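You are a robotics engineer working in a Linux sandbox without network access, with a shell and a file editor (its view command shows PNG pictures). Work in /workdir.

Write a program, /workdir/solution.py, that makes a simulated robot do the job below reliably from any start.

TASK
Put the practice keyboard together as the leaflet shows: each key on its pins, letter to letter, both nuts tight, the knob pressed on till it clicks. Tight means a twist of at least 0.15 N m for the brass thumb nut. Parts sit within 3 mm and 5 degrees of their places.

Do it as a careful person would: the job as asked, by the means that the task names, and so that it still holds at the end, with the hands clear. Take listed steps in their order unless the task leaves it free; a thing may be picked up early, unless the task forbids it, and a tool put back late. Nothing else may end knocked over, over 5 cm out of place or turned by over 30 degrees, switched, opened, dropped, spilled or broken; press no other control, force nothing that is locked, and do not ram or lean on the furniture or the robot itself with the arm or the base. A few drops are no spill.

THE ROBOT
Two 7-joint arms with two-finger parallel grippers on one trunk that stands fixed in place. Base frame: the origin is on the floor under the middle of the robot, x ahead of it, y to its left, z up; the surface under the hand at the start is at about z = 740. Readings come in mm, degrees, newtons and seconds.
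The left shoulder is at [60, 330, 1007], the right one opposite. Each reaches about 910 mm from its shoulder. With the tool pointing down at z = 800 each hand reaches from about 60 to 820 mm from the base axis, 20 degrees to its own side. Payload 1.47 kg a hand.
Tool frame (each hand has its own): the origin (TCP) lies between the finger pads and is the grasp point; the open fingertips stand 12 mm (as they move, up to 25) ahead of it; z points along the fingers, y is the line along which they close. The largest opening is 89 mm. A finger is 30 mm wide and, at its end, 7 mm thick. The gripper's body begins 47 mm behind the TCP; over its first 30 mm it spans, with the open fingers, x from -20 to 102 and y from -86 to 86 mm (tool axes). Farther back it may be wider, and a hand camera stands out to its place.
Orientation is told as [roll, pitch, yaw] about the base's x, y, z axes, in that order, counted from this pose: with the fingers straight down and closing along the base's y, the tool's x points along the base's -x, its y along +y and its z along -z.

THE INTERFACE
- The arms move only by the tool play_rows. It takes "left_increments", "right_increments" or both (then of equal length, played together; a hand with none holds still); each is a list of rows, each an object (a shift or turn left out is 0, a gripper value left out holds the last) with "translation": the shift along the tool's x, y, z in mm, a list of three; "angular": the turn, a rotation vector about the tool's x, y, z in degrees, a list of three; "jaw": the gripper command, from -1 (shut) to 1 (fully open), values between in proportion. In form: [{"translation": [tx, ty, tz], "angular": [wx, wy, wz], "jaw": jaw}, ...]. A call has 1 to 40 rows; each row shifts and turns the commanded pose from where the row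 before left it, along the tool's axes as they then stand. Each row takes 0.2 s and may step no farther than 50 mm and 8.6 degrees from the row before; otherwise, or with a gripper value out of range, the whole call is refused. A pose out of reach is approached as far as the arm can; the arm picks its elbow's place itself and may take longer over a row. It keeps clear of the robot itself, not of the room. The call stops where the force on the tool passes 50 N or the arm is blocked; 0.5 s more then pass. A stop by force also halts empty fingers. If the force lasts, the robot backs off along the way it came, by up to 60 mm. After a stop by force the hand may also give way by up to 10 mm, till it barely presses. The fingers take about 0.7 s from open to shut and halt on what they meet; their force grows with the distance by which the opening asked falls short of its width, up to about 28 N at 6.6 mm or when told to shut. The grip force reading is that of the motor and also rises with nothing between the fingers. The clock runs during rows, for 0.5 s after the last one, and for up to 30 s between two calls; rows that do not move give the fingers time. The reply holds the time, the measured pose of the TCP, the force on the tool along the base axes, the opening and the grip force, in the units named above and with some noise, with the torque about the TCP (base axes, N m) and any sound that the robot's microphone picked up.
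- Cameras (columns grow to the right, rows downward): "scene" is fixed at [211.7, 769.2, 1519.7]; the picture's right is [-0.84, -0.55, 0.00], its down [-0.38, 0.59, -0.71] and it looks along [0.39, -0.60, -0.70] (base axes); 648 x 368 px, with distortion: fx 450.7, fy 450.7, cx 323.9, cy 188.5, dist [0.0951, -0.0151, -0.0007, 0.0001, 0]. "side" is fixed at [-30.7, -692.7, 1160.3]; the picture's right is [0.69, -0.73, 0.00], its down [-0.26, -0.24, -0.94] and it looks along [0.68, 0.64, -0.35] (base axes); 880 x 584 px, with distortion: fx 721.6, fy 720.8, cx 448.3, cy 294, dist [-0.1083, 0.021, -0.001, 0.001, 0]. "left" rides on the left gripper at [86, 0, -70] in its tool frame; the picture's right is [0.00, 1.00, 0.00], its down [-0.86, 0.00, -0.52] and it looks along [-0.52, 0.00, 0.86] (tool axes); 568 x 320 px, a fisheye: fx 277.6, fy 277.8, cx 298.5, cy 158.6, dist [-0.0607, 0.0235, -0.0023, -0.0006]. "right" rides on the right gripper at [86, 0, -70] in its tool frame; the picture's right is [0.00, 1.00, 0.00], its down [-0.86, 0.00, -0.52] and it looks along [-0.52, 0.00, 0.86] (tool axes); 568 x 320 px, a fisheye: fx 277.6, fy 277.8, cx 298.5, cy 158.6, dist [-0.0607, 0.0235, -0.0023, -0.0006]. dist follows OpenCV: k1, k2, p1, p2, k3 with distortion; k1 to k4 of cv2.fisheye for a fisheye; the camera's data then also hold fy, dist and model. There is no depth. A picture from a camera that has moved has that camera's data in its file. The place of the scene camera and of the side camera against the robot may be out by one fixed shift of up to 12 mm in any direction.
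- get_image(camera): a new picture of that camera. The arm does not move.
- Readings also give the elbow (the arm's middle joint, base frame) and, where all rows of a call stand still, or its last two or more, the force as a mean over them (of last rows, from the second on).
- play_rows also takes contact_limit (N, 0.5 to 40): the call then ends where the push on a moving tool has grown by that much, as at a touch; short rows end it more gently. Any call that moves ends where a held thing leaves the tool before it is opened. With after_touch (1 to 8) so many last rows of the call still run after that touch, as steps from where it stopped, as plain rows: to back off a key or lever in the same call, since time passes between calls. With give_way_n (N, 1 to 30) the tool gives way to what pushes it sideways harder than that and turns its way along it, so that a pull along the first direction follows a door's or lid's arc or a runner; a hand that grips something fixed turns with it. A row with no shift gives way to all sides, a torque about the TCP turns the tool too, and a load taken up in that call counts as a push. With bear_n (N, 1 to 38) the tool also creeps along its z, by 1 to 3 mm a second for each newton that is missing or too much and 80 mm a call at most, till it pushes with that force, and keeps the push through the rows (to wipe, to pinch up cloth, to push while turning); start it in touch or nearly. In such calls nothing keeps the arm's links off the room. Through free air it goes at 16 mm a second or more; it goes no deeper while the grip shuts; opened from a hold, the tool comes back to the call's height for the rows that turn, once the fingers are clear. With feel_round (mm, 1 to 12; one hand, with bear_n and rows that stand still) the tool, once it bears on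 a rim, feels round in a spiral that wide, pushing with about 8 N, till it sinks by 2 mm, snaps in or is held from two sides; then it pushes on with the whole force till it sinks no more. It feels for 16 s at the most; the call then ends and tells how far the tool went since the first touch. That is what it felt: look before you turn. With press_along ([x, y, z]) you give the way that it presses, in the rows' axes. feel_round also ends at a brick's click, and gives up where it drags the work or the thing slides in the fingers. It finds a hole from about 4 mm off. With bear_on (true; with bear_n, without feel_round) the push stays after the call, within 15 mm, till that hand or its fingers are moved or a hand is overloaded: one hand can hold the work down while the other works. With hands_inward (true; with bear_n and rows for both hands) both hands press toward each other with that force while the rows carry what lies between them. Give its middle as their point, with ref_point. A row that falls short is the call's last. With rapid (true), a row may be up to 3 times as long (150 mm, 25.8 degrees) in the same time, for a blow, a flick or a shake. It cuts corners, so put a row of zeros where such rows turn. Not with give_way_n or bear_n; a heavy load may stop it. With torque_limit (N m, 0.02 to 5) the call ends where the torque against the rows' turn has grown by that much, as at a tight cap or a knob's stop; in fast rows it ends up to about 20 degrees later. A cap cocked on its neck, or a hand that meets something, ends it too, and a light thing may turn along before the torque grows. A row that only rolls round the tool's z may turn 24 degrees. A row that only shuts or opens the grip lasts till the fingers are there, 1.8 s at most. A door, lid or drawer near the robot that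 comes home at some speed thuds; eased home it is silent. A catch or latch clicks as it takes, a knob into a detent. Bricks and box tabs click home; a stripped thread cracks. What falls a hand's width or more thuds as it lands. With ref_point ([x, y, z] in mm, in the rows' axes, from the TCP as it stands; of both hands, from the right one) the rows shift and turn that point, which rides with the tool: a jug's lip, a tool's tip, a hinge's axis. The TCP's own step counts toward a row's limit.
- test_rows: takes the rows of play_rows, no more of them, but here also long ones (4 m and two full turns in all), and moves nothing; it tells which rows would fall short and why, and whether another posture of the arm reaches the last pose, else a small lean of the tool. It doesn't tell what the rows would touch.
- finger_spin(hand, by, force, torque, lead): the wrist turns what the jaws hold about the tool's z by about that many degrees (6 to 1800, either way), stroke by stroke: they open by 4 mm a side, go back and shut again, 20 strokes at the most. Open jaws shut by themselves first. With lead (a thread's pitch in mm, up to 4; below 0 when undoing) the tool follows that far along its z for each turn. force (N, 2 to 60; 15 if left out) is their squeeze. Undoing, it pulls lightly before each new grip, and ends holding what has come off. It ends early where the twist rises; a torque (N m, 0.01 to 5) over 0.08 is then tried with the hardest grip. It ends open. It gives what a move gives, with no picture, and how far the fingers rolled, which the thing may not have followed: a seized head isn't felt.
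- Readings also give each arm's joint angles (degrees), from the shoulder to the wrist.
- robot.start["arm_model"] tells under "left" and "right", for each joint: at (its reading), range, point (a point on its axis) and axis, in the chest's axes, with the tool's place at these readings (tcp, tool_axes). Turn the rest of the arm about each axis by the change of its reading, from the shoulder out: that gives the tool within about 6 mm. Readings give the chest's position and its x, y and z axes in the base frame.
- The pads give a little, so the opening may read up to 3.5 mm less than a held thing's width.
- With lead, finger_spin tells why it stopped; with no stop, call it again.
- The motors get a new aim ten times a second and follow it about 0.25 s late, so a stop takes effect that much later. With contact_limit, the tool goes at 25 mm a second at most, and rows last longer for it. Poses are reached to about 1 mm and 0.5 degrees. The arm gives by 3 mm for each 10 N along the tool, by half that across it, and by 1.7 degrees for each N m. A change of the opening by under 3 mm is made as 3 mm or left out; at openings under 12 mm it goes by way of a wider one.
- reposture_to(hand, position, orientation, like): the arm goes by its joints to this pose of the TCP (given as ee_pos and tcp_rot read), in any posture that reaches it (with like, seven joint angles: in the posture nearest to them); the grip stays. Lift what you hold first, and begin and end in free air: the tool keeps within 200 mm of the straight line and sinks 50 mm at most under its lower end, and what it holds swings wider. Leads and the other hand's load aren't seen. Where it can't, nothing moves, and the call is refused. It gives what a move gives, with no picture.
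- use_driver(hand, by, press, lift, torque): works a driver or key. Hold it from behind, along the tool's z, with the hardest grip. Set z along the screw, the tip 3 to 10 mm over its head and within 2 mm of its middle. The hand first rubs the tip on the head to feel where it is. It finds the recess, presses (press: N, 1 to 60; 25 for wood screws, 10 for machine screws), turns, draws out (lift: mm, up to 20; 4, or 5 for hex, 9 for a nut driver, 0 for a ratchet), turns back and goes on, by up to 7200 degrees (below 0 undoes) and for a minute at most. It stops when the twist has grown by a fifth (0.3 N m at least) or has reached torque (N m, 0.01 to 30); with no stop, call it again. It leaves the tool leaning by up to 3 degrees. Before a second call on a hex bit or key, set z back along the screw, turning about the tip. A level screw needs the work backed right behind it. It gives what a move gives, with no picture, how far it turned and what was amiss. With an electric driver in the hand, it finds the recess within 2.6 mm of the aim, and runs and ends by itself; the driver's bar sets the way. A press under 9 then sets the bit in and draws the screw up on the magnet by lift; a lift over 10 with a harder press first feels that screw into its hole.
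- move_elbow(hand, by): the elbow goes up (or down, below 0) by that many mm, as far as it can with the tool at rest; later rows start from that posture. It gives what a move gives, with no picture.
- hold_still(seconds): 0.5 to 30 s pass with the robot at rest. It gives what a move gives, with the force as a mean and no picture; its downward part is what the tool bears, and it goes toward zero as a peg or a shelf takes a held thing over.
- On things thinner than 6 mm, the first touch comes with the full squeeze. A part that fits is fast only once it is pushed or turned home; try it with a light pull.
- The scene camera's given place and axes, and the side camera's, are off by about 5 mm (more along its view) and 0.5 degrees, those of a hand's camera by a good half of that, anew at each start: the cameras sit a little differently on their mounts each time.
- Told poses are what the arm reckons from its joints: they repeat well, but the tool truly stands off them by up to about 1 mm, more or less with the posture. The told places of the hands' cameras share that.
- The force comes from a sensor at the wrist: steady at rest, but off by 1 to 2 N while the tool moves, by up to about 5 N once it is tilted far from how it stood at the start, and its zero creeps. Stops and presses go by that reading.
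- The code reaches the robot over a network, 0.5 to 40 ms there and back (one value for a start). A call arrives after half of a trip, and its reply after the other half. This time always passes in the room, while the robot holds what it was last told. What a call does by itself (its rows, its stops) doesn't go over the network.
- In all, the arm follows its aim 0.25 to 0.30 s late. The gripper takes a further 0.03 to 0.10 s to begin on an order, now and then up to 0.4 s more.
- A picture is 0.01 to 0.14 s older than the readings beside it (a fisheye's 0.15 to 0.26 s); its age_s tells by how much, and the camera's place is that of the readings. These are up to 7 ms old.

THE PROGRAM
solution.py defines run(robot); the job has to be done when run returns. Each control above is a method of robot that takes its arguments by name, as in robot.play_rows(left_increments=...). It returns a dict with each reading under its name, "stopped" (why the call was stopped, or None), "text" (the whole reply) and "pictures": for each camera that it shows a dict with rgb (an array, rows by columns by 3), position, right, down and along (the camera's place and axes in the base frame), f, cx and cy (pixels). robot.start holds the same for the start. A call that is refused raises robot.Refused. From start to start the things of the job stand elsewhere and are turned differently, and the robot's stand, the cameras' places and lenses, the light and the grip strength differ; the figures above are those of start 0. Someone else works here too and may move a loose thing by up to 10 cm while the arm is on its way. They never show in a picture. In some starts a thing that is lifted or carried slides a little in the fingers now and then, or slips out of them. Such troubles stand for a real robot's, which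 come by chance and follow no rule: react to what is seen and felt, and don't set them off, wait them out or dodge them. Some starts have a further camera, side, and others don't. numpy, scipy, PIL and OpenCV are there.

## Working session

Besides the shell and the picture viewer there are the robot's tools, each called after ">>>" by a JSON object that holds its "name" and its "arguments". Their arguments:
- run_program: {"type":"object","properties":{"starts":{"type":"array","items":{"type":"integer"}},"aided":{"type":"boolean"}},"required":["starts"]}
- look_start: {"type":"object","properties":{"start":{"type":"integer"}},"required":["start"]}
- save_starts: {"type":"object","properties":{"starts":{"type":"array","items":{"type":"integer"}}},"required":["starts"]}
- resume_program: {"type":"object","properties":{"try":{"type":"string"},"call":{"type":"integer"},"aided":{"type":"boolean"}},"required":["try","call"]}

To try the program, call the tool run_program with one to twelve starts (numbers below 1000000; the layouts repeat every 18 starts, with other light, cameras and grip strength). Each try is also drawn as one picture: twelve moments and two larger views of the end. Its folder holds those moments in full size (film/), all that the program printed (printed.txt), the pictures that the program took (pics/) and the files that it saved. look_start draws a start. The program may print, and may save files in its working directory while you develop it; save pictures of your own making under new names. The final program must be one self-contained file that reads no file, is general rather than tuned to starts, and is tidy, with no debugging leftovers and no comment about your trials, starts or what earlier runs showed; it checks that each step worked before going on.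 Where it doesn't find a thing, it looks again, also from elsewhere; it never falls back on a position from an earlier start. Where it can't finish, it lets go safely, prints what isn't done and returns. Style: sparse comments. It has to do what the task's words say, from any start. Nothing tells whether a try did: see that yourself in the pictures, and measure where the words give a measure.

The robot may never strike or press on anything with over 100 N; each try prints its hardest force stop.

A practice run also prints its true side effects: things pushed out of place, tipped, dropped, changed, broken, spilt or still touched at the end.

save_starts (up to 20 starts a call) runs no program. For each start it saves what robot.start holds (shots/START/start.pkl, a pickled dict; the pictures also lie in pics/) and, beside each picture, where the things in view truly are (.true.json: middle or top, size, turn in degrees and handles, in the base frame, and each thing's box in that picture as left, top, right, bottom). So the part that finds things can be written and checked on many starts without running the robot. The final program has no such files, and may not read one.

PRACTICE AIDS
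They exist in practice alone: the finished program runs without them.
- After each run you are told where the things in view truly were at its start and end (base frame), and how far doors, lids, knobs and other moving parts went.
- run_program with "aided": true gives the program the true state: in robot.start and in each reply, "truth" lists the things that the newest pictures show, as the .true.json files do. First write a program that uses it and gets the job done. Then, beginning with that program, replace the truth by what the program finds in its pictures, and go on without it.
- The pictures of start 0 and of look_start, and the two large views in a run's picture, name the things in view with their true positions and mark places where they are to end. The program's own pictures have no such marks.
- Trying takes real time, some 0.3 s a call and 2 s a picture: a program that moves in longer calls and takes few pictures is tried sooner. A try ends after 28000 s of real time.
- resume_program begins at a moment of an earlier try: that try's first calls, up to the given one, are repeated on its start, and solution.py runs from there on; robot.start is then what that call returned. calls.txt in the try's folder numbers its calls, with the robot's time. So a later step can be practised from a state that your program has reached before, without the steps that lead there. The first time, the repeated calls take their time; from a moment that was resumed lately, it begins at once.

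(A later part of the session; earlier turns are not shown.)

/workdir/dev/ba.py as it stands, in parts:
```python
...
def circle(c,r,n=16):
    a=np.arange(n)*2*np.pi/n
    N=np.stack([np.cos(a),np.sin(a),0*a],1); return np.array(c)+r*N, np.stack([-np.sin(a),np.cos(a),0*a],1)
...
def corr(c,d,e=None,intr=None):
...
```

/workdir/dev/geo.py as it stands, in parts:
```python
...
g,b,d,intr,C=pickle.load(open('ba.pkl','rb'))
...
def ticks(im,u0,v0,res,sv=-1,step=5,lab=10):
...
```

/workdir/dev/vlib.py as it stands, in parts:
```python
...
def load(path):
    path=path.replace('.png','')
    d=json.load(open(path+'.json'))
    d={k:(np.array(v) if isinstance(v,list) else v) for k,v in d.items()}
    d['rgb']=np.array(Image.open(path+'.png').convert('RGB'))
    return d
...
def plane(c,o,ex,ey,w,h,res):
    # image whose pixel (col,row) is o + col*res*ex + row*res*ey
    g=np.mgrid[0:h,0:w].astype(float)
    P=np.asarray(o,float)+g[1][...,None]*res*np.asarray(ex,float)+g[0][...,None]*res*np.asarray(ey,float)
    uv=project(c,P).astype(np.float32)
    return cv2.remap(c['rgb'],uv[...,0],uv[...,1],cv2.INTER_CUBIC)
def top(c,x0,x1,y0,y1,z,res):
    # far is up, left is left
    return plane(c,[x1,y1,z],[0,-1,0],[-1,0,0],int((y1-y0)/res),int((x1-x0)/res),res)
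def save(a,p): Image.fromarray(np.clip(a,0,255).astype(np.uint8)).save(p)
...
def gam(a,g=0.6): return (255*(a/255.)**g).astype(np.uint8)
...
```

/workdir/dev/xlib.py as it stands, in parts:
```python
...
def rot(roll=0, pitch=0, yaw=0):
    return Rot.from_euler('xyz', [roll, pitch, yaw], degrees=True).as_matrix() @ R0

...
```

```bash
cd /workdir; cat $(ls -d runs/* | tail -1)/log.txt
```

```text
r goy [ 380. -400. 1050.] -20 0 [54.8, -49.7, -45.0, 128.6, -32.3, 90.8, -138.6] t 1.8 [379.9, -400.4, 1050.3] [0.5, 0.0, -20.2] F [-0.1, -0.5, 0.1] M [0.08, -0.01, 0.0] w 88.9 0.1  
[580.  60. 850.] 3.9 [-0.7  0.6 -0.4] [ 0.1  0.1 -0. ] | [-0.5  0.5  0.1] [ 0.   0.  -0.1] [0.2, -0.1, 0.0]
[580.  60. 850.] 5.6 [-0.6  0.5  0.1] [ 0.   0.  -0.1] | [-0.6  0.5  0.1] [ 0.   0.  -0.1] [0.1, 0.1, 0.0]
[580.   60.2 850. ] 7.3 [-0.6  0.3  0.1] [ 0.   0.  -0.1] | [-0.6  0.3  0.1] [ 0.   0.  -0.1] [0.2, -0.1, 0.0]
[580.   60.4 850. ] 9.1 [-0.6  0.1  0.1] [ 0.   0.  -0.1] | [-0.5  0.1  0.1] [ 0.   0.  -0.1] [0.1, -0.1, 0.0]
[580.   60.6 850. ] 10.8 [-0.6 -0.1  0.1] [ 0.   0.  -0.1] | [-0.6 -0.1  0.1] [ 0.   0.  -0.1] [0.2, -0.1, -0.1]
[580.   60.8 850. ] 12.6 [-0.6 -0.3  0.1] [ 0.   0.  -0.1] | [-0.6 -0.3  0.1] [ 0.   0.  -0.1] [0.2, -0.1, 0.1]
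[580.  61. 850.] 14.3 [-0.6 -0.5  0.1] [ 0.   0.  -0.1] | [-0.6 -0.5  0.1] [ 0.   0.  -0.1] [0.2, -0.1, 0.0]
[580.   61.2 850. ] 16.0 [-0.1  0.5  0.2] [ 0.   0.  -0.1] | [-0.2  0.4  0.2] [ 0.   0.  -0.1] [-0.1, 0.1, 0.1]
[580.2  61.2 850. ] 17.8 [-0.4  0.4  0.2] [ 0.   0.  -0.1] | [-0.4  0.4  0.2] [ 0.   0.  -0.1] [-0.1, 0.0, 0.1]
[580.4  61.2 850. ] 19.5 [-0.6  0.4  0.2] [ 0.   0.  -0.1] | [-0.6  0.4  0.2] [ 0.   0.  -0.1] [-0.1, 0.0, 0.0]
[580.6  61.2 850. ] 21.2 [-0.4 -0.4  0.1] [ 0.   0.  -0.1] | [-0.3 -0.4  0.1] [ 0.   0.  -0.1] [-0.1, 0.0, 0.0]
[580.8  61.2 850. ] 22.9 [-0.5 -0.4  0.1] [ 0.   0.  -0.1] | [-0.5 -0.4  0.1] [ 0.   0.  -0.1] [-0.2, 0.0, 0.0]
[581.   61.2 850. ] 24.7 [-0.7 -0.4  0.1] [ 0.   0.  -0.1] | [-0.7 -0.4  0.1] [ 0.   0.  -0.1] [0.0, 0.0, 0.0]
[581.2  61.2 850. ] 26.4 [0.  0.4 0.1] [0. 0. 0.] | [-0.1  0.3  0.1] [ 0.   0.  -0.1] [-0.1, 0.1, 0.1]
[581.2  61.2 850. ] 28.1 [-0.1  0.3  0.1] [ 0.   0.  -0.2] | [-0.1  0.3  0.1] [ 0.   0.  -0.2] [0.0, 0.1, 0.1]
[581.2  61.2 850. ] 29.9 [-0.1  0.3  0.1] [ 0.   0.  -0.3] | [-0.1  0.3  0.1] [ 0.   0.  -0.3] [-0.1, -0.1, 0.1]
[581.2  61.2 850. ] 31.6 [-0.1  0.2  0.1] [0.  0.  0.2] | [-0.1  0.2  0.1] [0.  0.  0.1] [-0.1, 0.0, 0.1]
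[581.2  61.2 850. ] 33.4 [-0.1  0.2  0.1] [0. 0. 0.] | [-0.1  0.3  0.1] [0. 0. 0.] [-0.2, 0.0, 0.1]
[581.2  61.2 845. ] 35.5 [-0.2  0.1 -0.4] [0. 0. 0.] | [-0.1  0.1 -0.2] [0. 0. 0.] [0.1, 0.0, 0.1]
[581.2  61.2 840. ] 37.6 [ 0.4  0.2 -0.1] [0. 0. 0.] | [0.4 0.2 0.4] [0. 0. 0.] [0.0, 0.0, 0.2]
[581.2  61.2 835. ] 39.8 [-0.2 -0.1 -0.5] [0.  0.  0.1] | [-0.2 -0.2 -0.2] [0. 0. 0.] [0.1, 0.1, 0.1]
[581.2  61.2 830. ] 41.9 [-0.2  0.2 -0.6] [0.  0.  0.1] | [-0.2  0.1 -0.6] [0. 0. 0.] [0.2, 0.2, 0.3]
[581.2  61.2 825. ] 44.0 [-0.1 -0.1 -0.3] [0. 0. 0.] | [-0.1  0.  -0.3] [0. 0. 0.] [0.0, 0.1, 0.4]
[581.2  61.2 820. ] 46.2 [-0.1  0.2 -0.2] [0. 0. 0.] | [-0.1  0.3 -0.2] [0. 0. 0.] [0.0, 0.2, 0.1]
[581.2  61.2 815. ] 48.3 [ 0.2  0.1 -1. ] [-0.   0.1  0. ] | [ 0.3  0.1 -0.7] [0. 0. 0.] [0.1, 0.2, 0.0]
[500. 300. 850.] 51.8 [-0.4  0.3 -0.2] [-0.1 -0.2 -0.3] | [-0.4  0.2 -0.2] [-0.1 -0.2 -0.3] [0.0, 0.0, 0.1]
[580. -50. 820.] 55.6 [-0.2 -0.1 -0.7] [-0.   0.3  0.1] | [-0.2  0.2 -0.6] [-0.   0.3  0.1] [0.3, 0.2, 0.2]
[500. 300. 850.] 59.3 [-0.1  0.2 -0.5] [0.2 0.1 0. ] | [ 0.1  0.  -0.5] [0.3 0.1 0. ] [-0.2, 0.2, 0.1]
[580. -50. 820.] 63.0 [-0.4 -0.4  0.1] [-0.1  0.1 -0.1] | [-0.5  0.   0.1] [-0.1  0.1 -0.1] [0.1, 0.3, 0.2]
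[500. 300. 850.] 66.8 [-0.4  0.4 -0.7] [ 0.   0.2 -0. ] | [-0.3  0.7  0. ] [-0.   0.1 -0.1] [-0.1, 0.1, 0.1]
[580. -50. 820.] 70.5 [-0.6 -0.1  0.4] [-0.   0.1  0.1] | [-0.7  0.2  0.4] [-0.   0.1  0.1] [0.0, 0.0, 0.1]
[500. 300. 850.] 74.2 [-0.9  0.5 -0.4] [-0.1 -0.  -0.2] | [-0.8  0.2 -0.5] [-0.1 -0.  -0.2] [0.2, 0.2, 0.2]
[580. -50. 820.] 78.0 [-0.8  0.1 -0.5] [-0.1  0.  -0.3] | [-0.9 -0.1 -0.4] [-0.2  0.  -0.2] [0.3, 0.3, 0.2]
{'stopped': None, 'text': 'left hand would fall short: row 1, 2 (row 1: the arm is stretched; short by 5.0 mm and 0.0 degrees; no clear posture reaches the last pose from here)', 'left hand would fall short': 'row 1, 2 (row 1: the arm is stretched; short by 5.0 mm and 0.0 degrees; no clear posture reaches the last pose from here)', 'pictures': {}}
```

```bash
cd /workdir/dev; python3 -c "
from vlib import *
ims=[]
for s in range(18):
    c=load(f'../shots/{s}/pics/000_scene')
    a=top(c,150,1150,-850,850,740,4.5).copy()
    for y in (330,-330): cv2.circle(a,(int((850-y)/4.5),int((1150-60)/4.5)),int(720/4.5),(0,255,0),1)
    cv2.putText(a,str(s),(5,215),0,.6,(255,0,0),2)
    for y in (-600,-400,400,600): cv2.line(a,(int((850-y)/4.5),0),(int((850-y)/4.5),8),(255,0,0),2)
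    ims.append(a)
ims+= [ims[0]*0]*2
save(np.vstack([np.hstack(ims[i:i+4]) for i in range(0,20,4)]),'/tmp/a.png')
"
```

```text
(no output)
```

View /tmp/a.png

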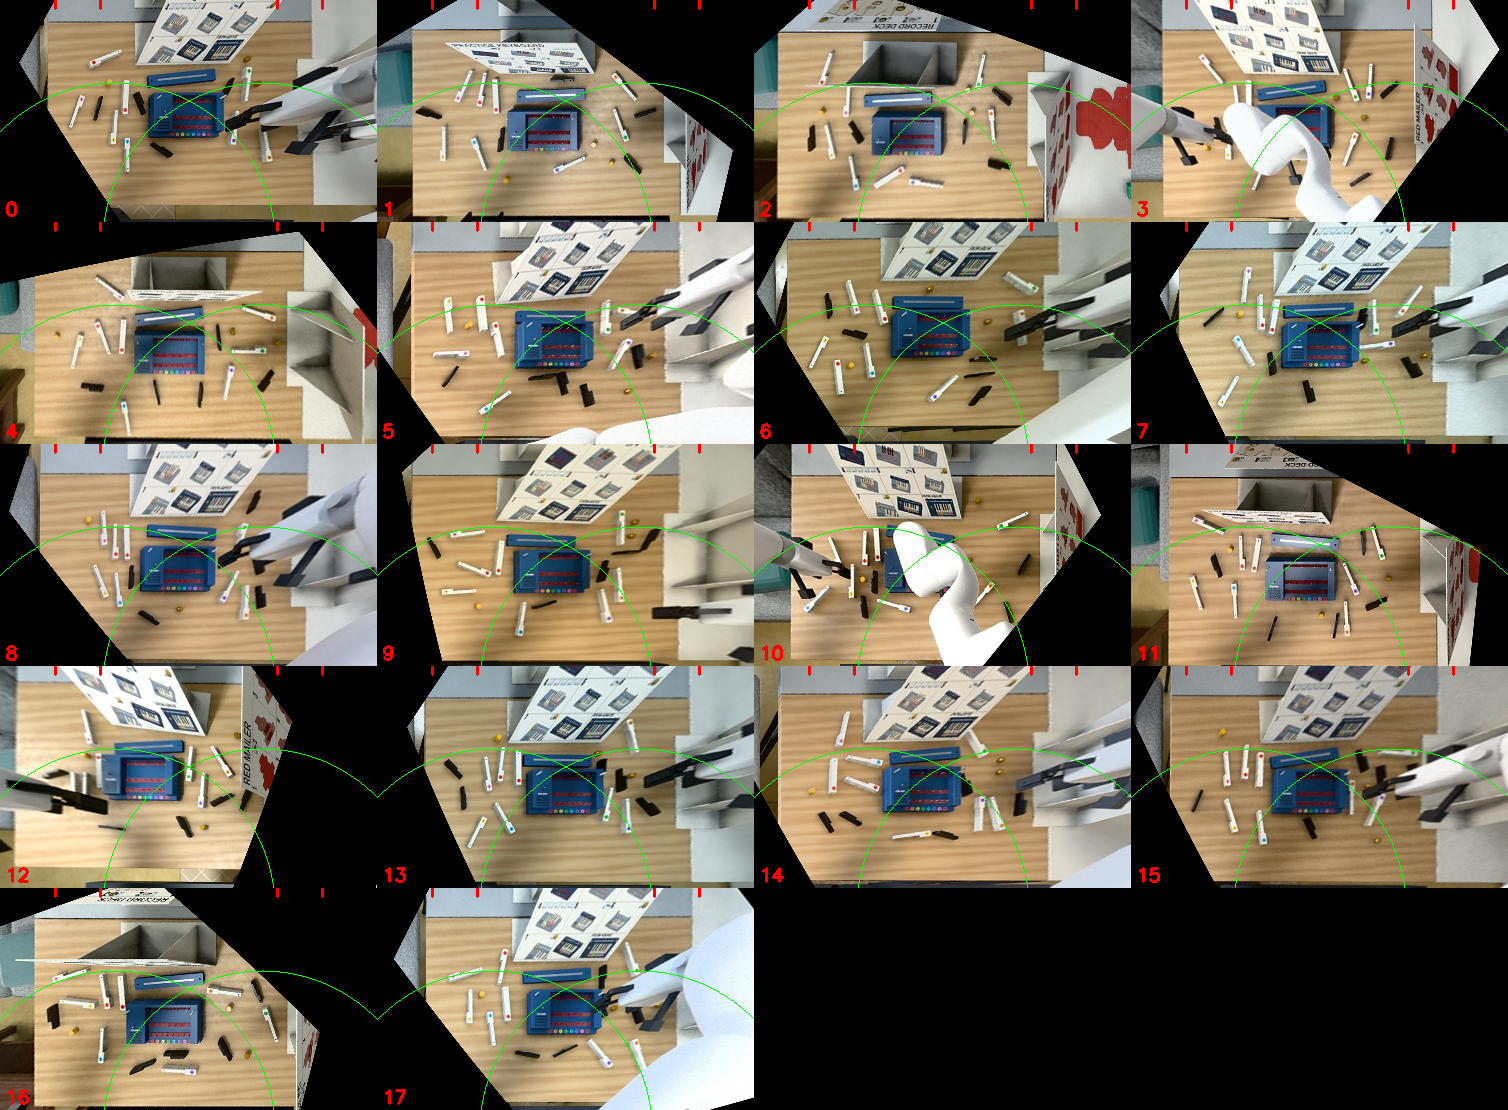

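```bash
cd /workdir/dev; cat > fing.py <<'E'
import pickle,sys
sys.argv=['x','100']
from geo import *
from ba import corr
from xlib import rot
M=pickle.load(open('../runs/004_start0/meta.pkl','rb'))[-8:]
ims=[]
for k in (0,3,5,6):
    h,c,L=M[k]; c=corr(c,d[h]); p=np.array(L[h+'_ee_pos']);R=rot(*L[h+'_tcp_rot']); w=L[h+'_gripper_width']
    tip=25.2-55+np.sqrt(55**2-((w-17)/2)**2)
    # view of the plane x=15 (front edge of the fingers)
    a=plane(c,p+R@[15,-75,-55],R[:,1],R[:,2],750,450,.2)
    a=gam(a,.45).copy()
    for s in(-1,1):
        for y,z in((w/2,tip),(w/2+7,tip),(w/2,tip-20),(w/2,tip-40)):
            cv2.circle(a,(int((s*y+75)/.2),int((z+55)/.2)),3,(255,0,0),-1)
    ims.append(ticks(a,-75,-55,.2,sv=1))
save(np.vstack([np.hstack(ims[:2]),np.hstack(ims[2:])]),'/tmp/a.png')
E
python3 fing.py
```

```text
(no output)
```

View /tmp/a.png

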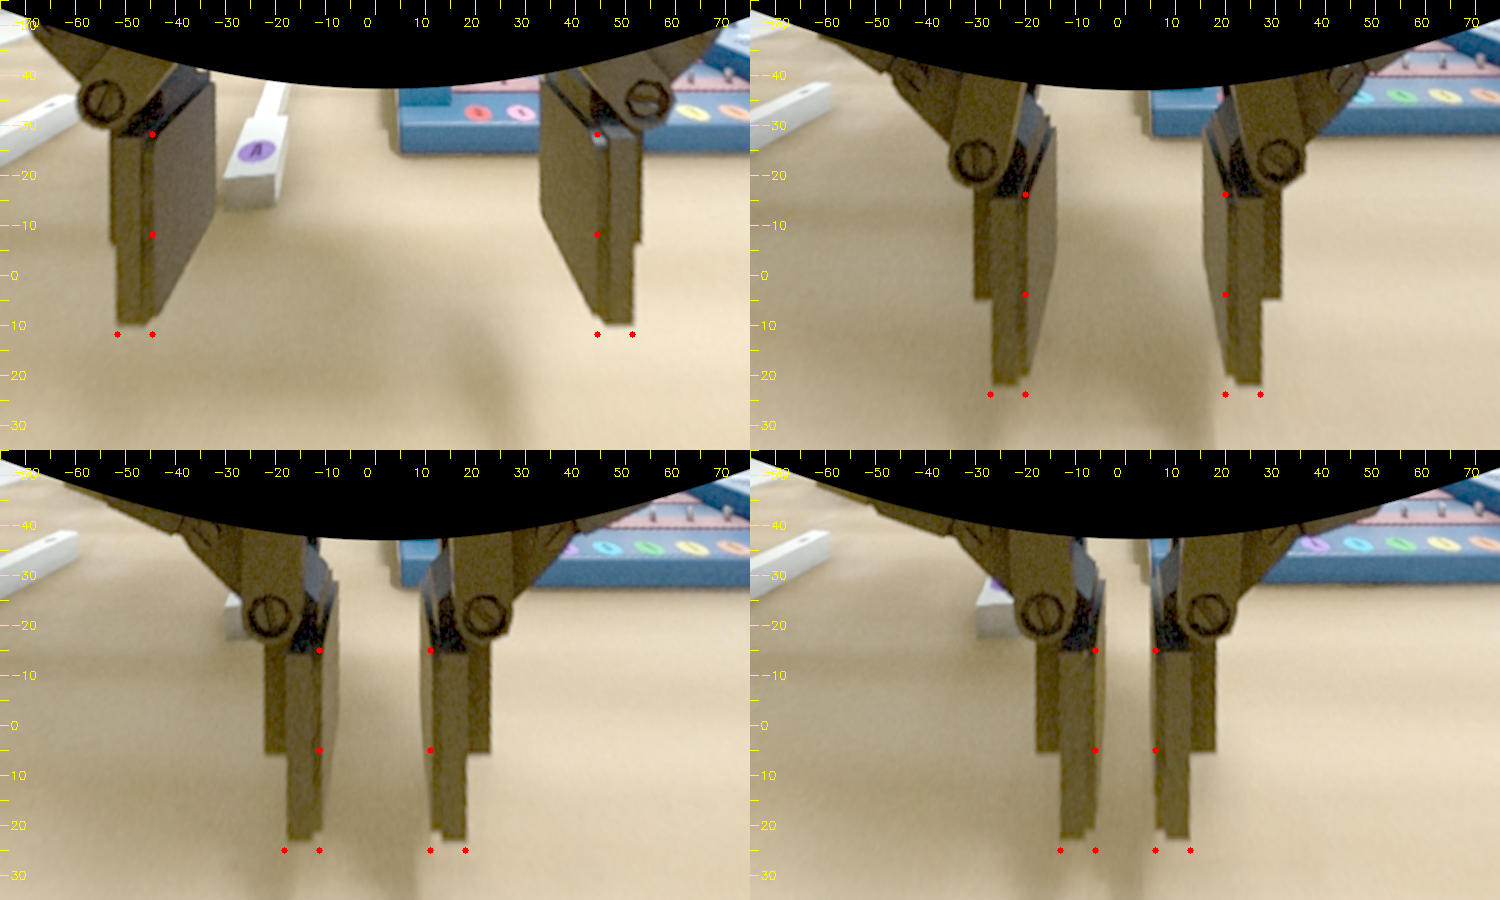

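```bash
cd /workdir/dev; df -h /workdir | tail -1; python3 -c "
import pickle,numpy as np
from xlib import rot
from scipy.spatial.transform import Rotation as Rot
np.set_printoptions(precision=3,suppress=True)
out=[]
for s in range(18):
    d=pickle.load(open(f'../shots/{s}/start.pkl','rb'))
    for h in('left','right'):
        c=d['pictures'][h];R=rot(*d[h+'_tcp_rot']);p=np.array(d[h+'_ee_pos'])
        out.append(np.r_[R.T@(c['position']-p),R.T@c['along']])
out=np.array(out);print(out.mean(0),out.std(0))
M=pickle.load(open('../runs/004_start0/meta.pkl','rb'))
out=[]
for h,c,L in M:
    R=rot(*L[h+'_tcp_rot']);p=np.array(L[h+'_ee_pos']);out.append(np.r_[R.T@(c['position']-p),R.T@c['along']])
out=np.array(out);print(out.mean(0),out.std(0),np.degrees(np.arcsin(out.mean(0)[3])))
"
cat > p1_core.py <<'E'
"""Puts the practice keyboard together: black keys, white keys, top panel, nuts, knob."""
import itertools
import math
import time

import cv2
import numpy as np
from scipy.spatial.transform import Rotation

TABLE = 740.0
UP = np.array([0.0, 0.0, 1.0])
DOWN = np.diag([-1.0, 1.0, -1.0])
ARM_SPAN, WRIST_LENGTH, WRIST_OFFSET = 648.9, 246.9, 76.0
TRAVEL_Z = TABLE + 125


class Trouble(Exception):
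    """A step did not come out as meant."""


# ---------------------------------------------------------------- poses

def turn(vector):
    return Rotation.from_rotvec(vector, degrees=True).as_matrix()


def turn_of(matrix):
    return Rotation.from_matrix(matrix).as_rotvec(degrees=True)


def frame(position=(0, 0, 0), axes=None):
    pose = np.eye(4)
    pose[:3, 3] = position
    if axes is not None:
        pose[:3, :3] = axes
    return pose


def flat(x, y, z, yaw):
    return frame((x, y, z), turn([0, 0, yaw]))


def tool(position, yaw, lean=(0, 0)):
    return frame(position, turn([lean[0], lean[1], 0]) @ turn([0, 0, yaw]) @ DOWN)


def split(pose):
    """The yaw and lean that tool() makes this pose from."""
    axis = np.cross(-UP, pose[:3, 2])
    size = np.linalg.norm(axis)
    lean = axis * math.degrees(math.atan2(size, -pose[2, 2])) / max(size, 1e-9)
    level = turn(-lean) @ pose[:3, :3] @ DOWN
    return math.degrees(math.atan2(level[1, 0], level[0, 0])), lean[:2]


def inverse(pose):
    return np.linalg.inv(pose)


def apply(pose, points):
    return np.asarray(points, float) @ pose[:3, :3].T + pose[:3, 3]


def nudged(pose, change):
    return pose @ frame(change[:3], turn(change[3:6]))


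def shifted(pose, by):
    return frame(by) @ pose


def raised(pose, by):
    return shifted(pose, (0, 0, by))


def yaw_of(pose):
    return math.degrees(math.atan2(pose[1, 0], pose[0, 0]))


def wrap(angle):
    return (angle + 180.0) % 360.0 - 180.0


def tip_length(opening):
    return math.sqrt(55.0 ** 2 - ((opening - 17.0) / 2) ** 2) - 29.8


# ---------------------------------------------------------------- cameras

MOUNT = frame((86.0, 0.0, -70.0), turn([0, -31.2, 0]) @ turn([0, 0, 90]))


class View:
    """One picture, with its lens and the pose it was taken from."""

    def __init__(self, picture, hand=None, opening=None, mount=None):
        self.rgb = np.asarray(picture["rgb"], np.float32)
        self.focal = np.array([picture["f"], picture.get("fy", picture["f"])], float)
        self.centre = np.array([picture["cx"], picture["cy"]], float)
        self.dist = np.r_[picture.get("dist", ()), np.zeros(5)]
        self.fisheye = picture.get("model") == "fisheye"
        axes = np.stack([picture["right"], picture["down"], picture["along"]], 1)
        self.told = frame(picture["position"], Rotation.from_matrix(axes).as_matrix())
        self.hand, self.opening = hand, opening
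        self.tool = self.told @ inverse(MOUNT)
        self.pose = self.told if mount is None else nudged(self.told, mount)

    def pixels(self, points, pose=None):
        x, y, z = np.moveaxis(apply(inverse(self.pose if pose is None else pose), points), -1, 0)
        k = self.dist
        if self.fisheye:
            r = np.hypot(x, y) + 1e-9
            t = np.minimum(np.arctan2(r, z), 1.6)
            q = t * t
            scale = t * (1 + q * (k[0] + q * (k[1] + q * (k[2] + q * k[3])))) / r
            u, v = x * scale, y * scale
        else:
            z = np.maximum(z, 1e-3)
            x, y = np.clip(x / z, -1.3, 1.3), np.clip(y / z, -1.3, 1.3)
            q = x * x + y * y
            scale = 1 + q * (k[0] + q * (k[1] + q * k[4]))
            u = x * scale + 2 * k[2] * x * y + k[3] * (q + 2 * x * x)
            v = y * scale + 2 * k[3] * x * y + k[2] * (q + 2 * y * y)
        return np.stack([u, v], -1) * self.focal + self.centre

    def sample(self, pixels, image=None, how=cv2.INTER_LINEAR):
        grid = np.asarray(pixels, np.float32)
        rows = grid.reshape(1, -1, 2) if grid.ndim == 2 else grid
        found = cv2.remap(self.rgb if image is None else image, rows, None, how)
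        return found[0] if grid.ndim == 2 else found

    def clear(self, grow=2):
        """Mask of the pixels that show neither the fingers nor the lens's rim."""
        height, width = self.rgb.shape[:2]
        mask = np.zeros((height, width), np.uint8)
        mask[1:-1, 1:-1] = 1
        if self.hand:
            v, u = np.mgrid[:height, :width]
            mask[np.hypot(u - self.centre[0], v - self.centre[1]) > 0.98 * self.focal[0]] = 0
            for side in (-1, 1):
                for block in finger_blocks(self.opening):
                    corners = apply(self.tool, block * (1, side, 1))
                    hull = cv2.convexHull(np.round(self.pixels(corners)).astype(np.int32))
                    cv2.fillConvexPoly(mask, hull, 0)
        return cv2.erode(mask, np.ones((2 * grow + 1,) * 2, np.uint8))

    def from_above(self, area, z, step, image=None):
        """The plane at height z as a picture whose rows run along x and columns along y."""
        x, y = np.mgrid[area[0]:area[1]:step, area[2]:area[3]:step]
        pixels = self.pixels(np.stack([x, y, np.full(x.shape, float(z))], -1))
        seen = self.sample(pixels, self.clear(4 if self.hand else 1), cv2.INTER_NEAREST) > 0
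        return self.sample(pixels, image), seen


def box(xs, ys, zs):
    return np.array(list(itertools.product(xs, ys, zs)), float)


def finger_blocks(opening):
    half, tip = opening / 2, tip_length(opening)
    return [box((-15, 15), (half, half + 7), (tip - 42, tip)),
            box((-10, 10), (half, half + 13), (tip - 42, tip - 18)),
            np.vstack([box((-15, 15), (half - 1, half + 18), (tip - 40,)),
                       box((-15, 15), (half - 10, half + 55), (tip - 75,))])]


# ---------------------------------------------------------------- arms

class Arm:
    def __init__(self, robot, name):
        self.robot, self.name = robot, name
        self.side = 1 if name == "left" else -1
        self.reply = robot.start
        point = robot.start["arm_model"][name]["point"][1]
        self.shoulder = np.array(robot.start["chest position"]) + point
        self.mount = np.zeros(6)
        self.wind = 0.0
        self.resync()

    def read(self, what):
        return np.array(self.reply[f"{self.name}_{what}"], float)

    @property
    def pose(self):
        axes = Rotation.from_euler("xyz", self.read("tcp_rot"), degrees=True).as_matrix()
        return frame(self.read("ee_pos"), axes @ DOWN)

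    @property
    def opening(self):
        return float(self.read("gripper_width"))

    def resync(self):
        self.aim, self.trust = self.pose, 1
        self.wind = self.winding(self.aim, self.read("joint angles")[6] + 180)

    def bearing(self, position):
        return math.degrees(math.atan2(position[1] - self.shoulder[1], position[0] - self.shoulder[0]))

    def winding(self, pose, near):
        """The tool's yaw against the arm's bearing; the last joint allows 0 to 360."""
        return near + wrap(self.side * (split(pose)[0] - self.bearing(pose[:3, 3])) - near)

    def slack(self, pose):
        """How many mm the arm could still stretch at this pose."""
        z = pose[..., :3, 2]
        wrist = pose[..., :3, 3] - WRIST_LENGTH * z - self.shoulder
        along = (wrist * z).sum(-1)
        across = np.linalg.norm(wrist - along[..., None] * z, axis=-1)
        return ARM_SPAN - np.hypot(along, across - WRIST_OFFSET)

    def within_reach(self, pose, slack=6):
        """The pose, leant outward as far as the arm needs it."""
        outward = math.radians(self.bearing(pose[:3, 3]))
        more = turn([math.sin(outward), -math.cos(outward), 0])
        pose = pose.copy()
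        for _ in range(60):
            if self.slack(pose) >= slack:
                break
            pose[:3, :3] = more @ pose[:3, :3]
        return pose

    def rows(self, poses, step=48.0, angle=8.3):
        rows, last = [], self.aim
        for pose in poses:
            shift = pose[:3, 3] - last[:3, 3]
            spin = turn_of(last[:3, :3].T @ pose[:3, :3])
            count = max(1, math.ceil(np.linalg.norm(shift) / step), math.ceil(np.linalg.norm(spin) / angle))
            for i in range(count):
                axes = last[:3, :3] @ turn(spin * i / count)
                rows.append({"translation": (axes.T @ shift / count).tolist(), "angular": (spin / count).tolist()})
            last = pose
        return rows

    def play(self, rows, **options):
        self.reply = self.robot.play_rows(**{self.name + "_increments": rows}, **options)
        return self.reply["stopped"]

    def follow(self, poses, step=48.0, opening=None):
        """Moves through free air."""
        rows = self.rows(poses, step)
        if opening is not None:
            rows[0]["jaw"] = jaw_for(opening)
        for first in range(0, len(rows), 40):
            stopped = self.play(rows[first:first + 40])
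            if stopped or "out of reach" in self.reply["text"]:
                self.resync()
                raise Trouble(f"the {self.name} arm did not get there ({stopped or 'out of reach'})")
        self.aim = poses[-1].copy()
        error = self.error()
        if np.linalg.norm(error[:3]) > 5 or np.linalg.norm(error[3:]) > 2:
            self.rest()
            error = self.error()
            if np.linalg.norm(error[:3]) > 5 or np.linalg.norm(error[3:]) > 2:
                self.resync()
                raise Trouble(f"the {self.name} arm fell short")
        # The commanded pose is the running mean of what the readings say of it.
        self.trust = min(self.trust + 1, 12)
        self.aim = nudged(self.aim, error / self.trust)
        self.wind = self.winding(self.aim, self.read("joint angles")[6] + 180)

    def error(self):
        change = inverse(self.aim) @ self.pose
        return np.r_[change[:3, 3], turn_of(change[:3, :3])]

    def sweep(self, start, goal, wind):
        """Poses from start to goal that turn the wrist the way it can go; also the final winding."""
        end = self.winding(goal, wind)
        if not -6 <= end <= 366:
            end %= 360
        lean, lean_end = split(start)[1], split(goal)[1]
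        shift = goal[:3, 3] - start[:3, 3]
        yaw_change = self.side * (end - wind) + self.bearing(goal[:3, 3]) - self.bearing(start[:3, 3])
        count = math.ceil(max(np.linalg.norm(shift) / 45, (abs(yaw_change) + np.linalg.norm(lean_end - lean)) / 7.3))
        poses = []
        for part in np.arange(1, count) / max(count, 1):
            position = start[:3, 3] + shift * part
            yaw = self.bearing(position) + self.side * (wind + (end - wind) * part)
            poses.append(self.within_reach(tool(position, yaw, lean + (lean_end - lean) * part), 4))
        return poses + [goal], end

    def move(self, *goals, **options):
        poses, last, wind = [], self.aim, self.wind
        for goal in goals:
            more, wind = self.sweep(last, goal, wind)
            poses += more
            last = goal
        self.follow(poses, **options)

    def grip(self, opening):
        self.play([{"jaw": jaw_for(opening)}])
        return self.opening

    def rest(self, seconds=0.5):
        self.reply = self.robot.hold_still(seconds=seconds)

    def look(self):
        time.sleep(0.6)
        picture = self.robot.get_image(camera=self.name)["pictures"][self.name]
        return View(picture, self.name, self.opening, self.mount)

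    def eye_on(self, target, distance, yaw, pitch=0.0):
        """The tool pose from which the hand's camera looks at a point."""
        pose = frame(target, turn([0, 0, yaw]) @ turn([0, pitch, 0]) @ DOWN @ MOUNT[:3, :3])
        return self.within_reach(pose @ frame((0, 0, -distance)) @ inverse(MOUNT))


def jaw_for(opening):
    return float(np.clip(opening / 44.5 - 1, -1, 1))
E
cat > p2_fit.py <<'E'


# ---------------------------------------------------------------- fitting outlines to pictures

class Outline:
    """Points on a thing's edges, each with the way out of the thing and the colour step across the edge."""

    def __init__(self):
        self.points, self.tangents, self.outward, self.step = (np.zeros((0, 3)) for _ in range(4))
        self.tags = np.zeros(0, str)

    def add(self, points, tangents, outward, step, tag):
        count = len(points)
        for name, value in (("points", points), ("tangents", tangents), ("outward", outward), ("step", step)):
            setattr(self, name, np.vstack([getattr(self, name), np.broadcast_to(value, (count, 3))]))
        self.tags = np.r_[self.tags, [tag] * count]
        return self

    def line(self, a, b, step, tag="", spacing=4.0, outward=None):
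        """Seen from above, the thing lies to the left of the way from a to b."""
        a, b = np.array(a, float), np.array(b, float)
        length = np.linalg.norm(b - a)
        along = (b - a) / length
        count = max(1, round(length / spacing))
        inset = min(1.0, length / 4)
        places = inset + (np.arange(count) + 0.5) / count * (length - 2 * inset)
        outward = np.cross(along, UP) if outward is None else outward
        return self.add(a + places[:, None] * along, along, outward, step, tag)

    def ring(self, centre, radius, step, tag="", count=16):
        angles = np.arange(count) * 2 * np.pi / count
        outward = np.stack([np.cos(angles), np.sin(angles), 0 * angles], 1)
        return self.add(np.array(centre) + radius * outward, np.cross(UP, outward), outward, step, tag)

    def loop(self, corners, z, step, tag="", spacing=4.0):
        for a, b in zip(corners, corners[1:] + corners[:1]):
            self.line((*a, z), (*b, z), step, tag, spacing)
        return self

    def only(self, keep):
        part = Outline()
        for name in vars(self):
            setattr(part, name, getattr(self, name)[keep])
        return part


def find_edges(view, camera, pose, outline, reach, clear):
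    """Looks across each projected point, up to reach pixels, for the expected colour step."""
    pixels = view.pixels(apply(pose, outline.points), camera)
    along = view.pixels(apply(pose, outline.points + 0.2 * outline.tangents), camera) - pixels
    out = view.pixels(apply(pose, outline.points + 0.2 * outline.outward), camera) - pixels
    along /= np.linalg.norm(along, axis=1, keepdims=True) + 1e-9
    normal = along[:, ::-1] * (1, -1)
    normal *= np.where((normal * out).sum(1) < 0, -1, 1)[:, None]
    offsets = np.arange(-reach - 1.25, reach + 1.26, 0.25)
    grid = pixels[:, None] + offsets[None, :, None] * normal[:, None]
    colour = sum(view.sample(grid + side * along[:, None], how=cv2.INTER_CUBIC) for side in (-0.7, 0, 0.7)) / 3
    level = (colour * outline.step[:, None]).sum(2)
    drop = level[:, :-8] - level[:, 8:]
    offsets = offsets[4:-4]
    peaks = (drop[:, 1:-1] >= drop[:, :-2]) & (drop[:, 1:-1] > drop[:, 2:])
    merit = np.where(peaks, drop[:, 1:-1] * (1 - 0.35 * (offsets[1:-1] / reach) ** 2), 0)
    best = merit.argmax(1) + 1
    row = np.arange(len(best))
    before, top, after = drop[row, best - 1], drop[row, best], drop[row, best + 1]
    offset = offsets[best] + 0.125 * np.clip((before - after) / np.minimum(before - 2 * top + after, -1e-6), -1, 1)
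    found = pixels + offset[:, None] * normal
    seen = view.sample(pixels, clear, cv2.INTER_NEAREST) > 0
    strong = seen & (merit.max(1) > 7) & (view.sample(found, clear, cv2.INTER_NEAREST) > 0)
    return found, normal, strong, seen


class Fit:
    """Adjusts numbers so that outlines fall on edges; layout(numbers) gives (camera, pose) for each shot."""

    def __init__(self, shots, layout, spread, reaches, start=None):
        spread = np.array(spread, float)
        masks = [view.clear() for view, _ in shots]
        x = np.zeros(len(spread)) if start is None else np.array(start, float)

        def misses(numbers):
            return np.concatenate([((view.pixels(apply(pose, outline.points), camera) - found) * normal).sum(1)
                                   for (view, outline), (camera, pose), (found, normal, _, _)
                                   in zip(shots, layout(numbers), edges)])

        for reach in reaches:
            edges = [find_edges(view, camera, pose, outline, reach, mask)
                     for (view, outline), (camera, pose), mask in zip(shots, layout(x), masks)]
            strong = np.concatenate([edge[2] for edge in edges])
            miss = misses(x)
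            slope = np.stack([(misses(x + 0.01 * unit) - miss) / 0.01 for unit in np.eye(len(x))], 1)
            change = np.zeros(len(x))
            for scale in np.geomspace(reach, max(0.3, reach / 7), 6):
                weight = strong / (1 + ((miss + slope @ change) / scale) ** 2) ** 2 / max(0.35, reach / 5) ** 2
                stiffness = slope.T @ (weight[:, None] * slope) + np.diag(spread ** -2.0)
                change = -np.linalg.solve(stiffness, slope.T @ (weight * miss) + x / spread ** 2)
            x = x + change
        self.x = x
        self.miss = misses(x)
        self.seen = np.concatenate([edge[3] for edge in edges])
        self.good = strong & (np.abs(self.miss) < 0.8)
        self.tags = np.concatenate([outline.tags for _, outline in shots])
        self.doubt = np.sqrt(np.diag(np.linalg.inv(stiffness)))

    def share(self, *tags):
        chosen = self.seen & (np.isin(self.tags, tags) if tags else True)
        return self.good[chosen].sum() / max(chosen.sum(), 1)

    def count(self, *tags):
        return int((self.good & (np.isin(self.tags, tags) if tags else True)).sum())


def fit_pose(views, outline, pose, spread, reaches):
    """The pose of a thing; spread tells how far each of its six numbers may be out."""
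    fit = Fit([(view, outline) for view in views], lambda x: [(view.pose, nudged(pose, x)) for view in views],
              spread, reaches)
    fit.pose = nudged(pose, fit.x)
    return fit


# ---------------------------------------------------------------- the keyboard's base
# Its frame: x from the low keys to the high ones, y toward the back, z up from the table.

PITCH, LOW_C_X = 23.5, -60.0
DOT_Y, WHITE_PIN_Y, BLACK_PIN_Y, REAR_PIN_Y = -83.0, -52.0, -10.0, 64.0
FLOOR_Z, FELT_Z, DECK_Z, FRONT_PIN_Z, REAR_PIN_Z = 20.0, 21.4, 39.5, 31.5, 38.5
BASE_X, BASE_Y, WELL_X, WELL_Y = (-149.7, 147.3), (-93.0, 89.0), (-72.5, 117.0), (-76.0, 77.0)
NOTES = ("low C", "D", "E", "F", "G", "A", "B", "high C")
DOT_COLOURS = ((205, 40, 35), (235, 135, 40), (225, 205, 50), (50, 165, 70), (50, 175, 220), (150, 105, 215),
               (235, 150, 200), (205, 40, 35))
BRIGHT = np.array([0.3, 0.59, 0.11])
REDDER = np.array([0.7, 0.0, -0.7])


def base_outline(felts):
    outline = Outline()
    for i in range(8):
        outline.ring((LOW_C_X + i * PITCH, DOT_Y, FLOOR_Z), 7.1, (0.65, 0.5, -0.2), "dot")
    for i in range(7):
        y = -66.45 + 6.48 * i
        outline.line((-137, y - 1.5, DECK_Z), (-88, y - 1.5, DECK_Z), -BRIGHT, "slot", 10)
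        outline.line((-88, y + 1.5, DECK_Z), (-137, y + 1.5, DECK_Z), -BRIGHT, "slot", 10)
    if felts:
        for y in (WHITE_PIN_Y, BLACK_PIN_Y, REAR_PIN_Y):
            outline.line((-50, y - 8.15, FELT_Z), (100, y - 8.15, FELT_Z), REDDER, "felt", 8)
        for y in (WHITE_PIN_Y, BLACK_PIN_Y):
            outline.line((100, y + 8.15, FELT_Z), (-50, y + 8.15, FELT_Z), REDDER, "felt", 8)
    return outline


def spot_base(view):
    """A rough pose of the base from its row of coloured dots, or None."""
    area, step = (330, 800, -400, 500), 1.5
    picture, seen = view.from_above(area, TABLE + FLOOR_Z, step)
    red, green, blue = np.moveaxis(np.log(picture + 20), -1, 0)
    rim = np.zeros((17, 17), np.float32)
    cv2.circle(rim, (8, 8), 7, 1)
    around = lambda image: cv2.filter2D(image, -1, rim / rim.sum())
    within = lambda image: cv2.GaussianBlur(image, (0, 0), 2)
    warm = np.log(picture[..., 0] + picture[..., 1] + 30)
    dot = np.clip(within(warm) - around(warm), -0.3, 0.6) * np.clip(around(blue - red) * 3, 0, 1) * seen
    tint = np.clip(within(blue - green), -0.5, 0.5) * np.clip(dot, 0, None)
    best = (2.2, None)
    for yaw in np.arange(-135, -44.9, 1.5):
        along = turn([0, 0, yaw])[:2, 0] * PITCH / step
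        total = 0
        for i, sign in enumerate((0, -1, -1, -1, 0, 1, 1, 0)):
            rows, columns = (i - 3.5) * along
            move = np.float32([[1, 0, -columns], [0, 1, -rows]])
            total = total + cv2.warpAffine((dot + sign * tint).astype(np.float32), move, dot.shape[::-1])
        row, column = np.unravel_index(total.argmax(), total.shape)
        if total[row, column] > best[0]:
            middle = flat(area[0] + row * step, area[2] + column * step, TABLE, yaw)
            best = (total[row, column], middle @ frame((-LOW_C_X - 3.5 * PITCH, -DOT_Y, 0)))
    return best[1]


def locate_base(view, felts=True):
    """The base as one picture shows it, whether or not that camera is calibrated."""
    pose = spot_base(view)
    if pose is None:
        return None
    outline = base_outline(felts)
    pose = fit_pose([view], outline.only(outline.tags != "slot"), pose, (6, 6, 6, 0.3, 0.3, 2), (5, 4, 3, 2)).pose
    fit = fit_pose([view], outline, pose, (3, 3, 3, 0.3, 0.3, 1), (2, 1.5, 1.5))
    return fit if fit.count("dot") > 60 and fit.share() > 0.55 else None


def calibrate(views, fits):
    """A hand camera's offset on its mount and the base's pose, from views of the base at several yaws."""
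    first = fits[0].pose
    base = flat(first[0, 3], first[1, 3], TABLE, yaw_of(first))
    place = lambda x: base @ flat(x[6], x[7], x[8], x[9])
    marks = box((-60, 105), (-83, 64), (20,))
    spread = np.array([4, 4, 5, 0.4, 0.4, 0.4, 20, 20, 0.6, 5])

    def apart(x):
        gaps = [apply(inverse(nudged(view.told, x)) @ place(x), marks) - apply(inverse(view.pose) @ fit.pose, marks)
                for view, fit in zip(views, fits)]
        return np.r_[np.ravel(gaps) / 0.5, x / spread]

    x = np.zeros(10)
    for _ in range(3):
        miss = apart(x)
        slope = np.stack([(apart(x + 0.01 * unit) - miss) / 0.01 for unit in np.eye(10)], 1)
        x = x - np.linalg.lstsq(slope, miss, rcond=None)[0]
    wobble = np.tile([0.1, 0.1, 0.15], len(views))
    layout = lambda x: [(shifted(nudged(view.told, x), x[10 + 3 * i:13 + 3 * i]), place(x))
                        for i, view in enumerate(views)]
    fit = Fit([(view, base_outline(True)) for view in views], layout, np.r_[spread, wobble], (2, 1.5, 1.5),
              np.r_[x, 0 * wobble])
    fit.mount, fit.pose = fit.x[:6], place(fit.x)
    return fit
E
cat p1_core.py p2_fit.py > sol.py; python3 -c "
from sol import *
import pickle,time
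np.set_printoptions(precision=2,suppress=True,linewidth=150)
print(MOUNT)
for s in range(18):
    d=pickle.load(open(f'../shots/{s}/start.pkl','rb')); o=[]
    for h in('left','right'):
        t=time.time(); f=locate_base(View(d['pictures'][h],h,88.9))
        o.append('none' if f is None else f'{f.pose[:3,3].round(0)} {yaw_of(f.pose):.1f} {f.share():.2f} {f.count()}')
    print(s,*o,sep=' | ')
print(time.time()-t)
M=pickle.load(open('../runs/004_start0/meta.pkl','rb'))
for h,idx in(('left',[1,8,10]),('left',[2,8]),('right',[16,22,24]),('right',[17,22,24])):
    V=[View(M[i][1],h,88.9) for i in idx]; F=[locate_base(v) for v in V]
    c=calibrate(V,F); print(h,c.x,c.pose[:3,3],yaw_of(c.pose),c.share())
"
```

```text
/dev/vda        252G  1.5G   80G   2% /
[ 86.361   0.723 -70.206  -0.517   0.      0.856] [0.565 0.542 0.348 0.001 0.001 0.001]
[ 86.239   0.78  -70.235  -0.517   0.001   0.856] [0.486 0.52  0.361 0.001 0.001 0.   ] -31.160101277510005
[[  0.    -0.86  -0.52  86.  ]
 [  1.     0.     0.     0.  ]
 [  0.    -0.52   0.86 -70.  ]
 [  0.     0.     0.     1.  ]]
0 | [617.  35. 741.] -90.4 0.98 283 | [631.  37. 737.] -90.1 0.84 227
1 | [574.  90. 735.] -90.4 1.00 292 | [575.  90. 741.] -89.7 1.00 292
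2 | [568. 133. 740.] -90.0 1.00 293 | none
3 | [573.  86. 738.] -89.9 1.00 293 | [576.  87. 738.] -89.4 0.84 240
4 | [576.  90. 739.] -90.0 1.00 293 | [571.  92. 739.] -89.9 0.99 291
5 | [569.  84. 746.] -89.9 1.00 293 | [569.  93. 739.] -89.6 0.99 289
6 | [626.  86. 736.] -89.9 0.83 242 | [623.  91. 745.] -90.0 0.98 278
7 | [568.  41. 741.] -90.0 0.97 284 | [573.  38. 747.] -89.9 0.76 222
8 | [574.  87. 744.] -89.8 0.99 289 | [574.  87. 734.] -89.7 0.83 240
9 | [576.  86. 737.] -90.0 0.99 289 | none
10 | [568.  85. 737.] -90.5 1.00 292 | [574.  91. 736.] -89.8 0.98 281
11 | [570.  87. 739.] -89.7 0.98 287 | [578.  87. 733.] -89.8 0.99 290
12 | [622. 189. 740.] -90.3 0.98 285 | [625. 190. 736.] -89.9 0.82 231
13 | [572.  39. 738.] -89.7 1.00 293 | [573.  39. 742.] -90.0 1.00 293
14 | [574. 136. 738.] -89.7 0.99 290 | [575. 139. 738.] -90.2 0.99 291
15 | [569.  89. 742.] -90.2 1.00 293 | [569.  90. 736.] -89.3 0.98 286
16 | [569.  85. 742.] -89.5 0.99 289 | [568.  89. 745.] -89.7 0.97 284
17 | [570.  38. 739.] -90.4 1.00 292 | [573.  38. 739.] -89.7 0.99 289
0.48465943336486816
left [ 0.58  3.73  4.2  -0.15  0.25 -0.14 -1.62  6.09  0.49  0.16 -0.04  0.05  0.02  0.09 -0.   -0.02 -0.05 -0.04 -0.03] [624.01  38.21 740.49] -90.06608775949783 0.9836448598130841
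left [ 1.45  3.4   4.7  -0.21  0.05 -0.03 -1.57  5.96  0.02  0.02  0.   -0.   -0.01 -0.    0.    0.01] [623.86  38.29 740.02] -90.23783596543483 0.9948364888123924Traceback (most recent call last):
  File "<string>", line 16, in <module>
    c=calibrate(V,F); print(h,c.x,c.pose[:3,3],yaw_of(c.pose),c.share())
  File "/workdir/dev/sol.py", line 512, in calibrate
    miss = apart(x)
  File "/workdir/dev/sol.py", line 506, in apart
    gaps = [apply(inverse(nudged(view.told, x)) @ place(x), marks) - apply(inverse(view.pose) @ fit.pose, marks)
                                                                                                ^^^^^^^^
AttributeError: 'NoneType' object has no attribute 'pose'
```

```bash
cd /workdir/dev; python3 -c "
import pickle,numpy as np
from xlib import rot
np.set_printoptions(precision=2,suppress=True,linewidth=150)
for h in('left','right'):
    out=[]
    for s in range(18):
        d=pickle.load(open(f'../shots/{s}/start.pkl','rb'))
        c=d['pictures'][h];R=rot(*d[h+'_tcp_rot']);p=np.array(d[h+'_ee_pos'])
        out.append(np.r_[R.T@(c['position']-p),R.T@c['along']*57.3])
    out=np.array(out);print(h,out.mean(0),out.std(0))
    M=pickle.load(open('../runs/004_start0/meta.pkl','rb'))
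    out=[]
    for hh,c,L in M:
        if hh!=h: continue
        R=rot(*L[h+'_tcp_rot']);p=np.array(L[h+'_ee_pos']);out.append(np.r_[R.T@(c['position']-p),R.T@c['along']*57.3])
    out=np.array(out);print(out.mean(0),out.std(0))
from sol import *
print([i for i in range(27) if locate_base(View(M[i][1],M[i][0],88.9)) is None])
"
```

```text
left [ 86.9    0.2  -69.89 -29.63   0.01  49.05] [0.19 0.14 0.17 0.06 0.06 0.03]
[ 86.81   0.18 -69.82 -29.64   0.03  49.04] [0.09 0.14 0.09 0.04 0.03 0.02]
right [ 85.82   1.24 -70.52 -29.63   0.01  49.04] [0.16 0.17 0.12 0.04 0.07 0.02]
[ 85.85   1.19 -70.52 -29.66   0.03  49.03] [0.15 0.18 0.13 0.04 0.04 0.02]
[3, 5, 11, 12, 18, 20, 24, 25, 26]
```

```bash
cd /workdir/dev; python3 - <<'E'
s=open('p1_core.py').read()
s=s.replace("turn([0, -31.2, 0])","turn([0, -31.15, 0])")
s=s.replace("def __init__(self, picture, hand=None, opening=None, mount=None):","def __init__(self, picture, hand=None, opening=None, mount=None, tool_pose=None):")
s=s.replace("self.tool = self.told @ inverse(MOUNT)","self.tool = self.told @ inverse(MOUNT) if tool_pose is None else tool_pose")
s=s.replace("""        time.sleep(0.6)
        picture""","""        self.rest()
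        picture""")
s=s.replace("return View(picture, self.name, self.opening, self.mount)","return View(picture, self.name, self.opening, self.mount, self.pose)")
s=s.replace("import time\n","")
open('p1_core.py','w').write(s)
s=open('p2_fit.py').read()
s=s.replace("20, 20, 0.6, 5]","20, 20, 0.3, 5]")
open('p2_fit.py','w').write(s)
E
cat > harness.py <<'E'


# ---------------------------------------------------------------- development harness
import pickle as _pk, time as _tm
_LOG = open('log.txt', 'w')
_VIEWS = []
_NOW = [0.0, 0]
def log(*a):
    np.set_printoptions(precision=2, suppress=True, linewidth=200)
    print(f'[{_NOW[1]} {_NOW[0]:.0f}]', *a, file=_LOG, flush=True)
class _Spy:
    def __init__(s, r):
        s._r = r; s.start = r.start; s.Refused = r.Refused; s._calls = open('mycalls.txt', 'w')
    def __getattr__(s, name):
        f = getattr(s._r, name)
        def call(**k):
            r = f(**k)
            _NOW[1] += 1; _NOW[0] = r.get('time', _NOW[0])
            h = k.get('hand') or ('left' if 'left_increments' in k else 'right' if 'right_increments' in k else None)
            opts = {a: (len(b) if a.endswith('increments') else b) for a, b in k.items()}
            extra = ' | '.join(l for l in r['text'].split('\n') if not l.startswith(('time', 'left_', 'right_', 'chest', 'left joints', 'right joints')))
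            rd = ' '.join(str(r.get(h + '_' + q)) for q in ('ee_pos', 'tcp_rot', 'ft_force', 'moment', 'gripper_width', 'finger_force', 'joint angles', 'elbow')) if h and name != 'test_rows' else ''
            print(_NOW[1], _NOW[0], name, opts, rd, extra, file=s._calls, flush=True)
            return r
        return call
_look = Arm.look
def _look2(self):
    v = _look(self)
    d = dict(vars(v)); d['rgb'] = cv2.imencode('.png', v.rgb.astype(np.uint8))[1]; d['call'] = _NOW[1]
    d = {k: x for k, x in d.items() if not k.startswith('_')}
    with open('views.pkl', 'ab') as f: _pk.dump(d, f)
    _VIEWS.append(1); v.number = len(_VIEWS) - 1
    log('view', v.number, self.name)
    return v
Arm.look = _look2
_run = run
def run(robot):
    t = _tm.time()
    try:
        _run(_Spy(robot))
    finally:
        log('real', _tm.time() - t, 'cpu', _tm.process_time())
E
cat > e4.py <<'E'

def run(robot):
    arms = [Arm(robot, 'left'), Arm(robot, 'right')]
    park = lambda a: tool((340, 300 * a.side, 1090), 15 * a.side)
    for a in arms:
        a.move(shifted(a.aim, (0, 0, max(0, 1120 - a.aim[2, 3]) * (abs(a.aim[1, 3]) > 380))), park(a))
    for a in arms:
        a.move(a.eye_on((550, 90, 760), 290, 0))
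        v = a.look(); f = locate_base(v); base = f.pose
        V, F = [v], [f]
        for Y, dist, yaw, pitch in ((-60, 165, 0, -5), (-70, 220, 90, 0), (-70, 210, 180, 15)):
            a.move(a.eye_on(apply(base, (22, Y, 20)), dist, yaw * a.side, pitch))
            v = a.look(); f = locate_base(v)
            if f: V.append(v); F.append(f)
        c = calibrate(V, F); a.mount = c.mount; base = c.pose
        log('cal', len(V), c.x, base[:3, 3], yaw_of(base), c.share())
        for X, Y in {'left': ((-60, -170), (-60, 150), (-340, 140), (-340, -140)), 'right': ((100, -170), (100, 170), (300, 150), (300, -140))}[a.name]:
            t = apply(base, (X, Y, 0))
            a.move(a.eye_on(t, 290, a.side * max(0, a.side * a.bearing(t) + 5), 15))
            a.look()
        a.move(park(a))
E
cat p1_core.py p2_fit.py e4.py harness.py > ../solution.py
```

```text
(no output)
```

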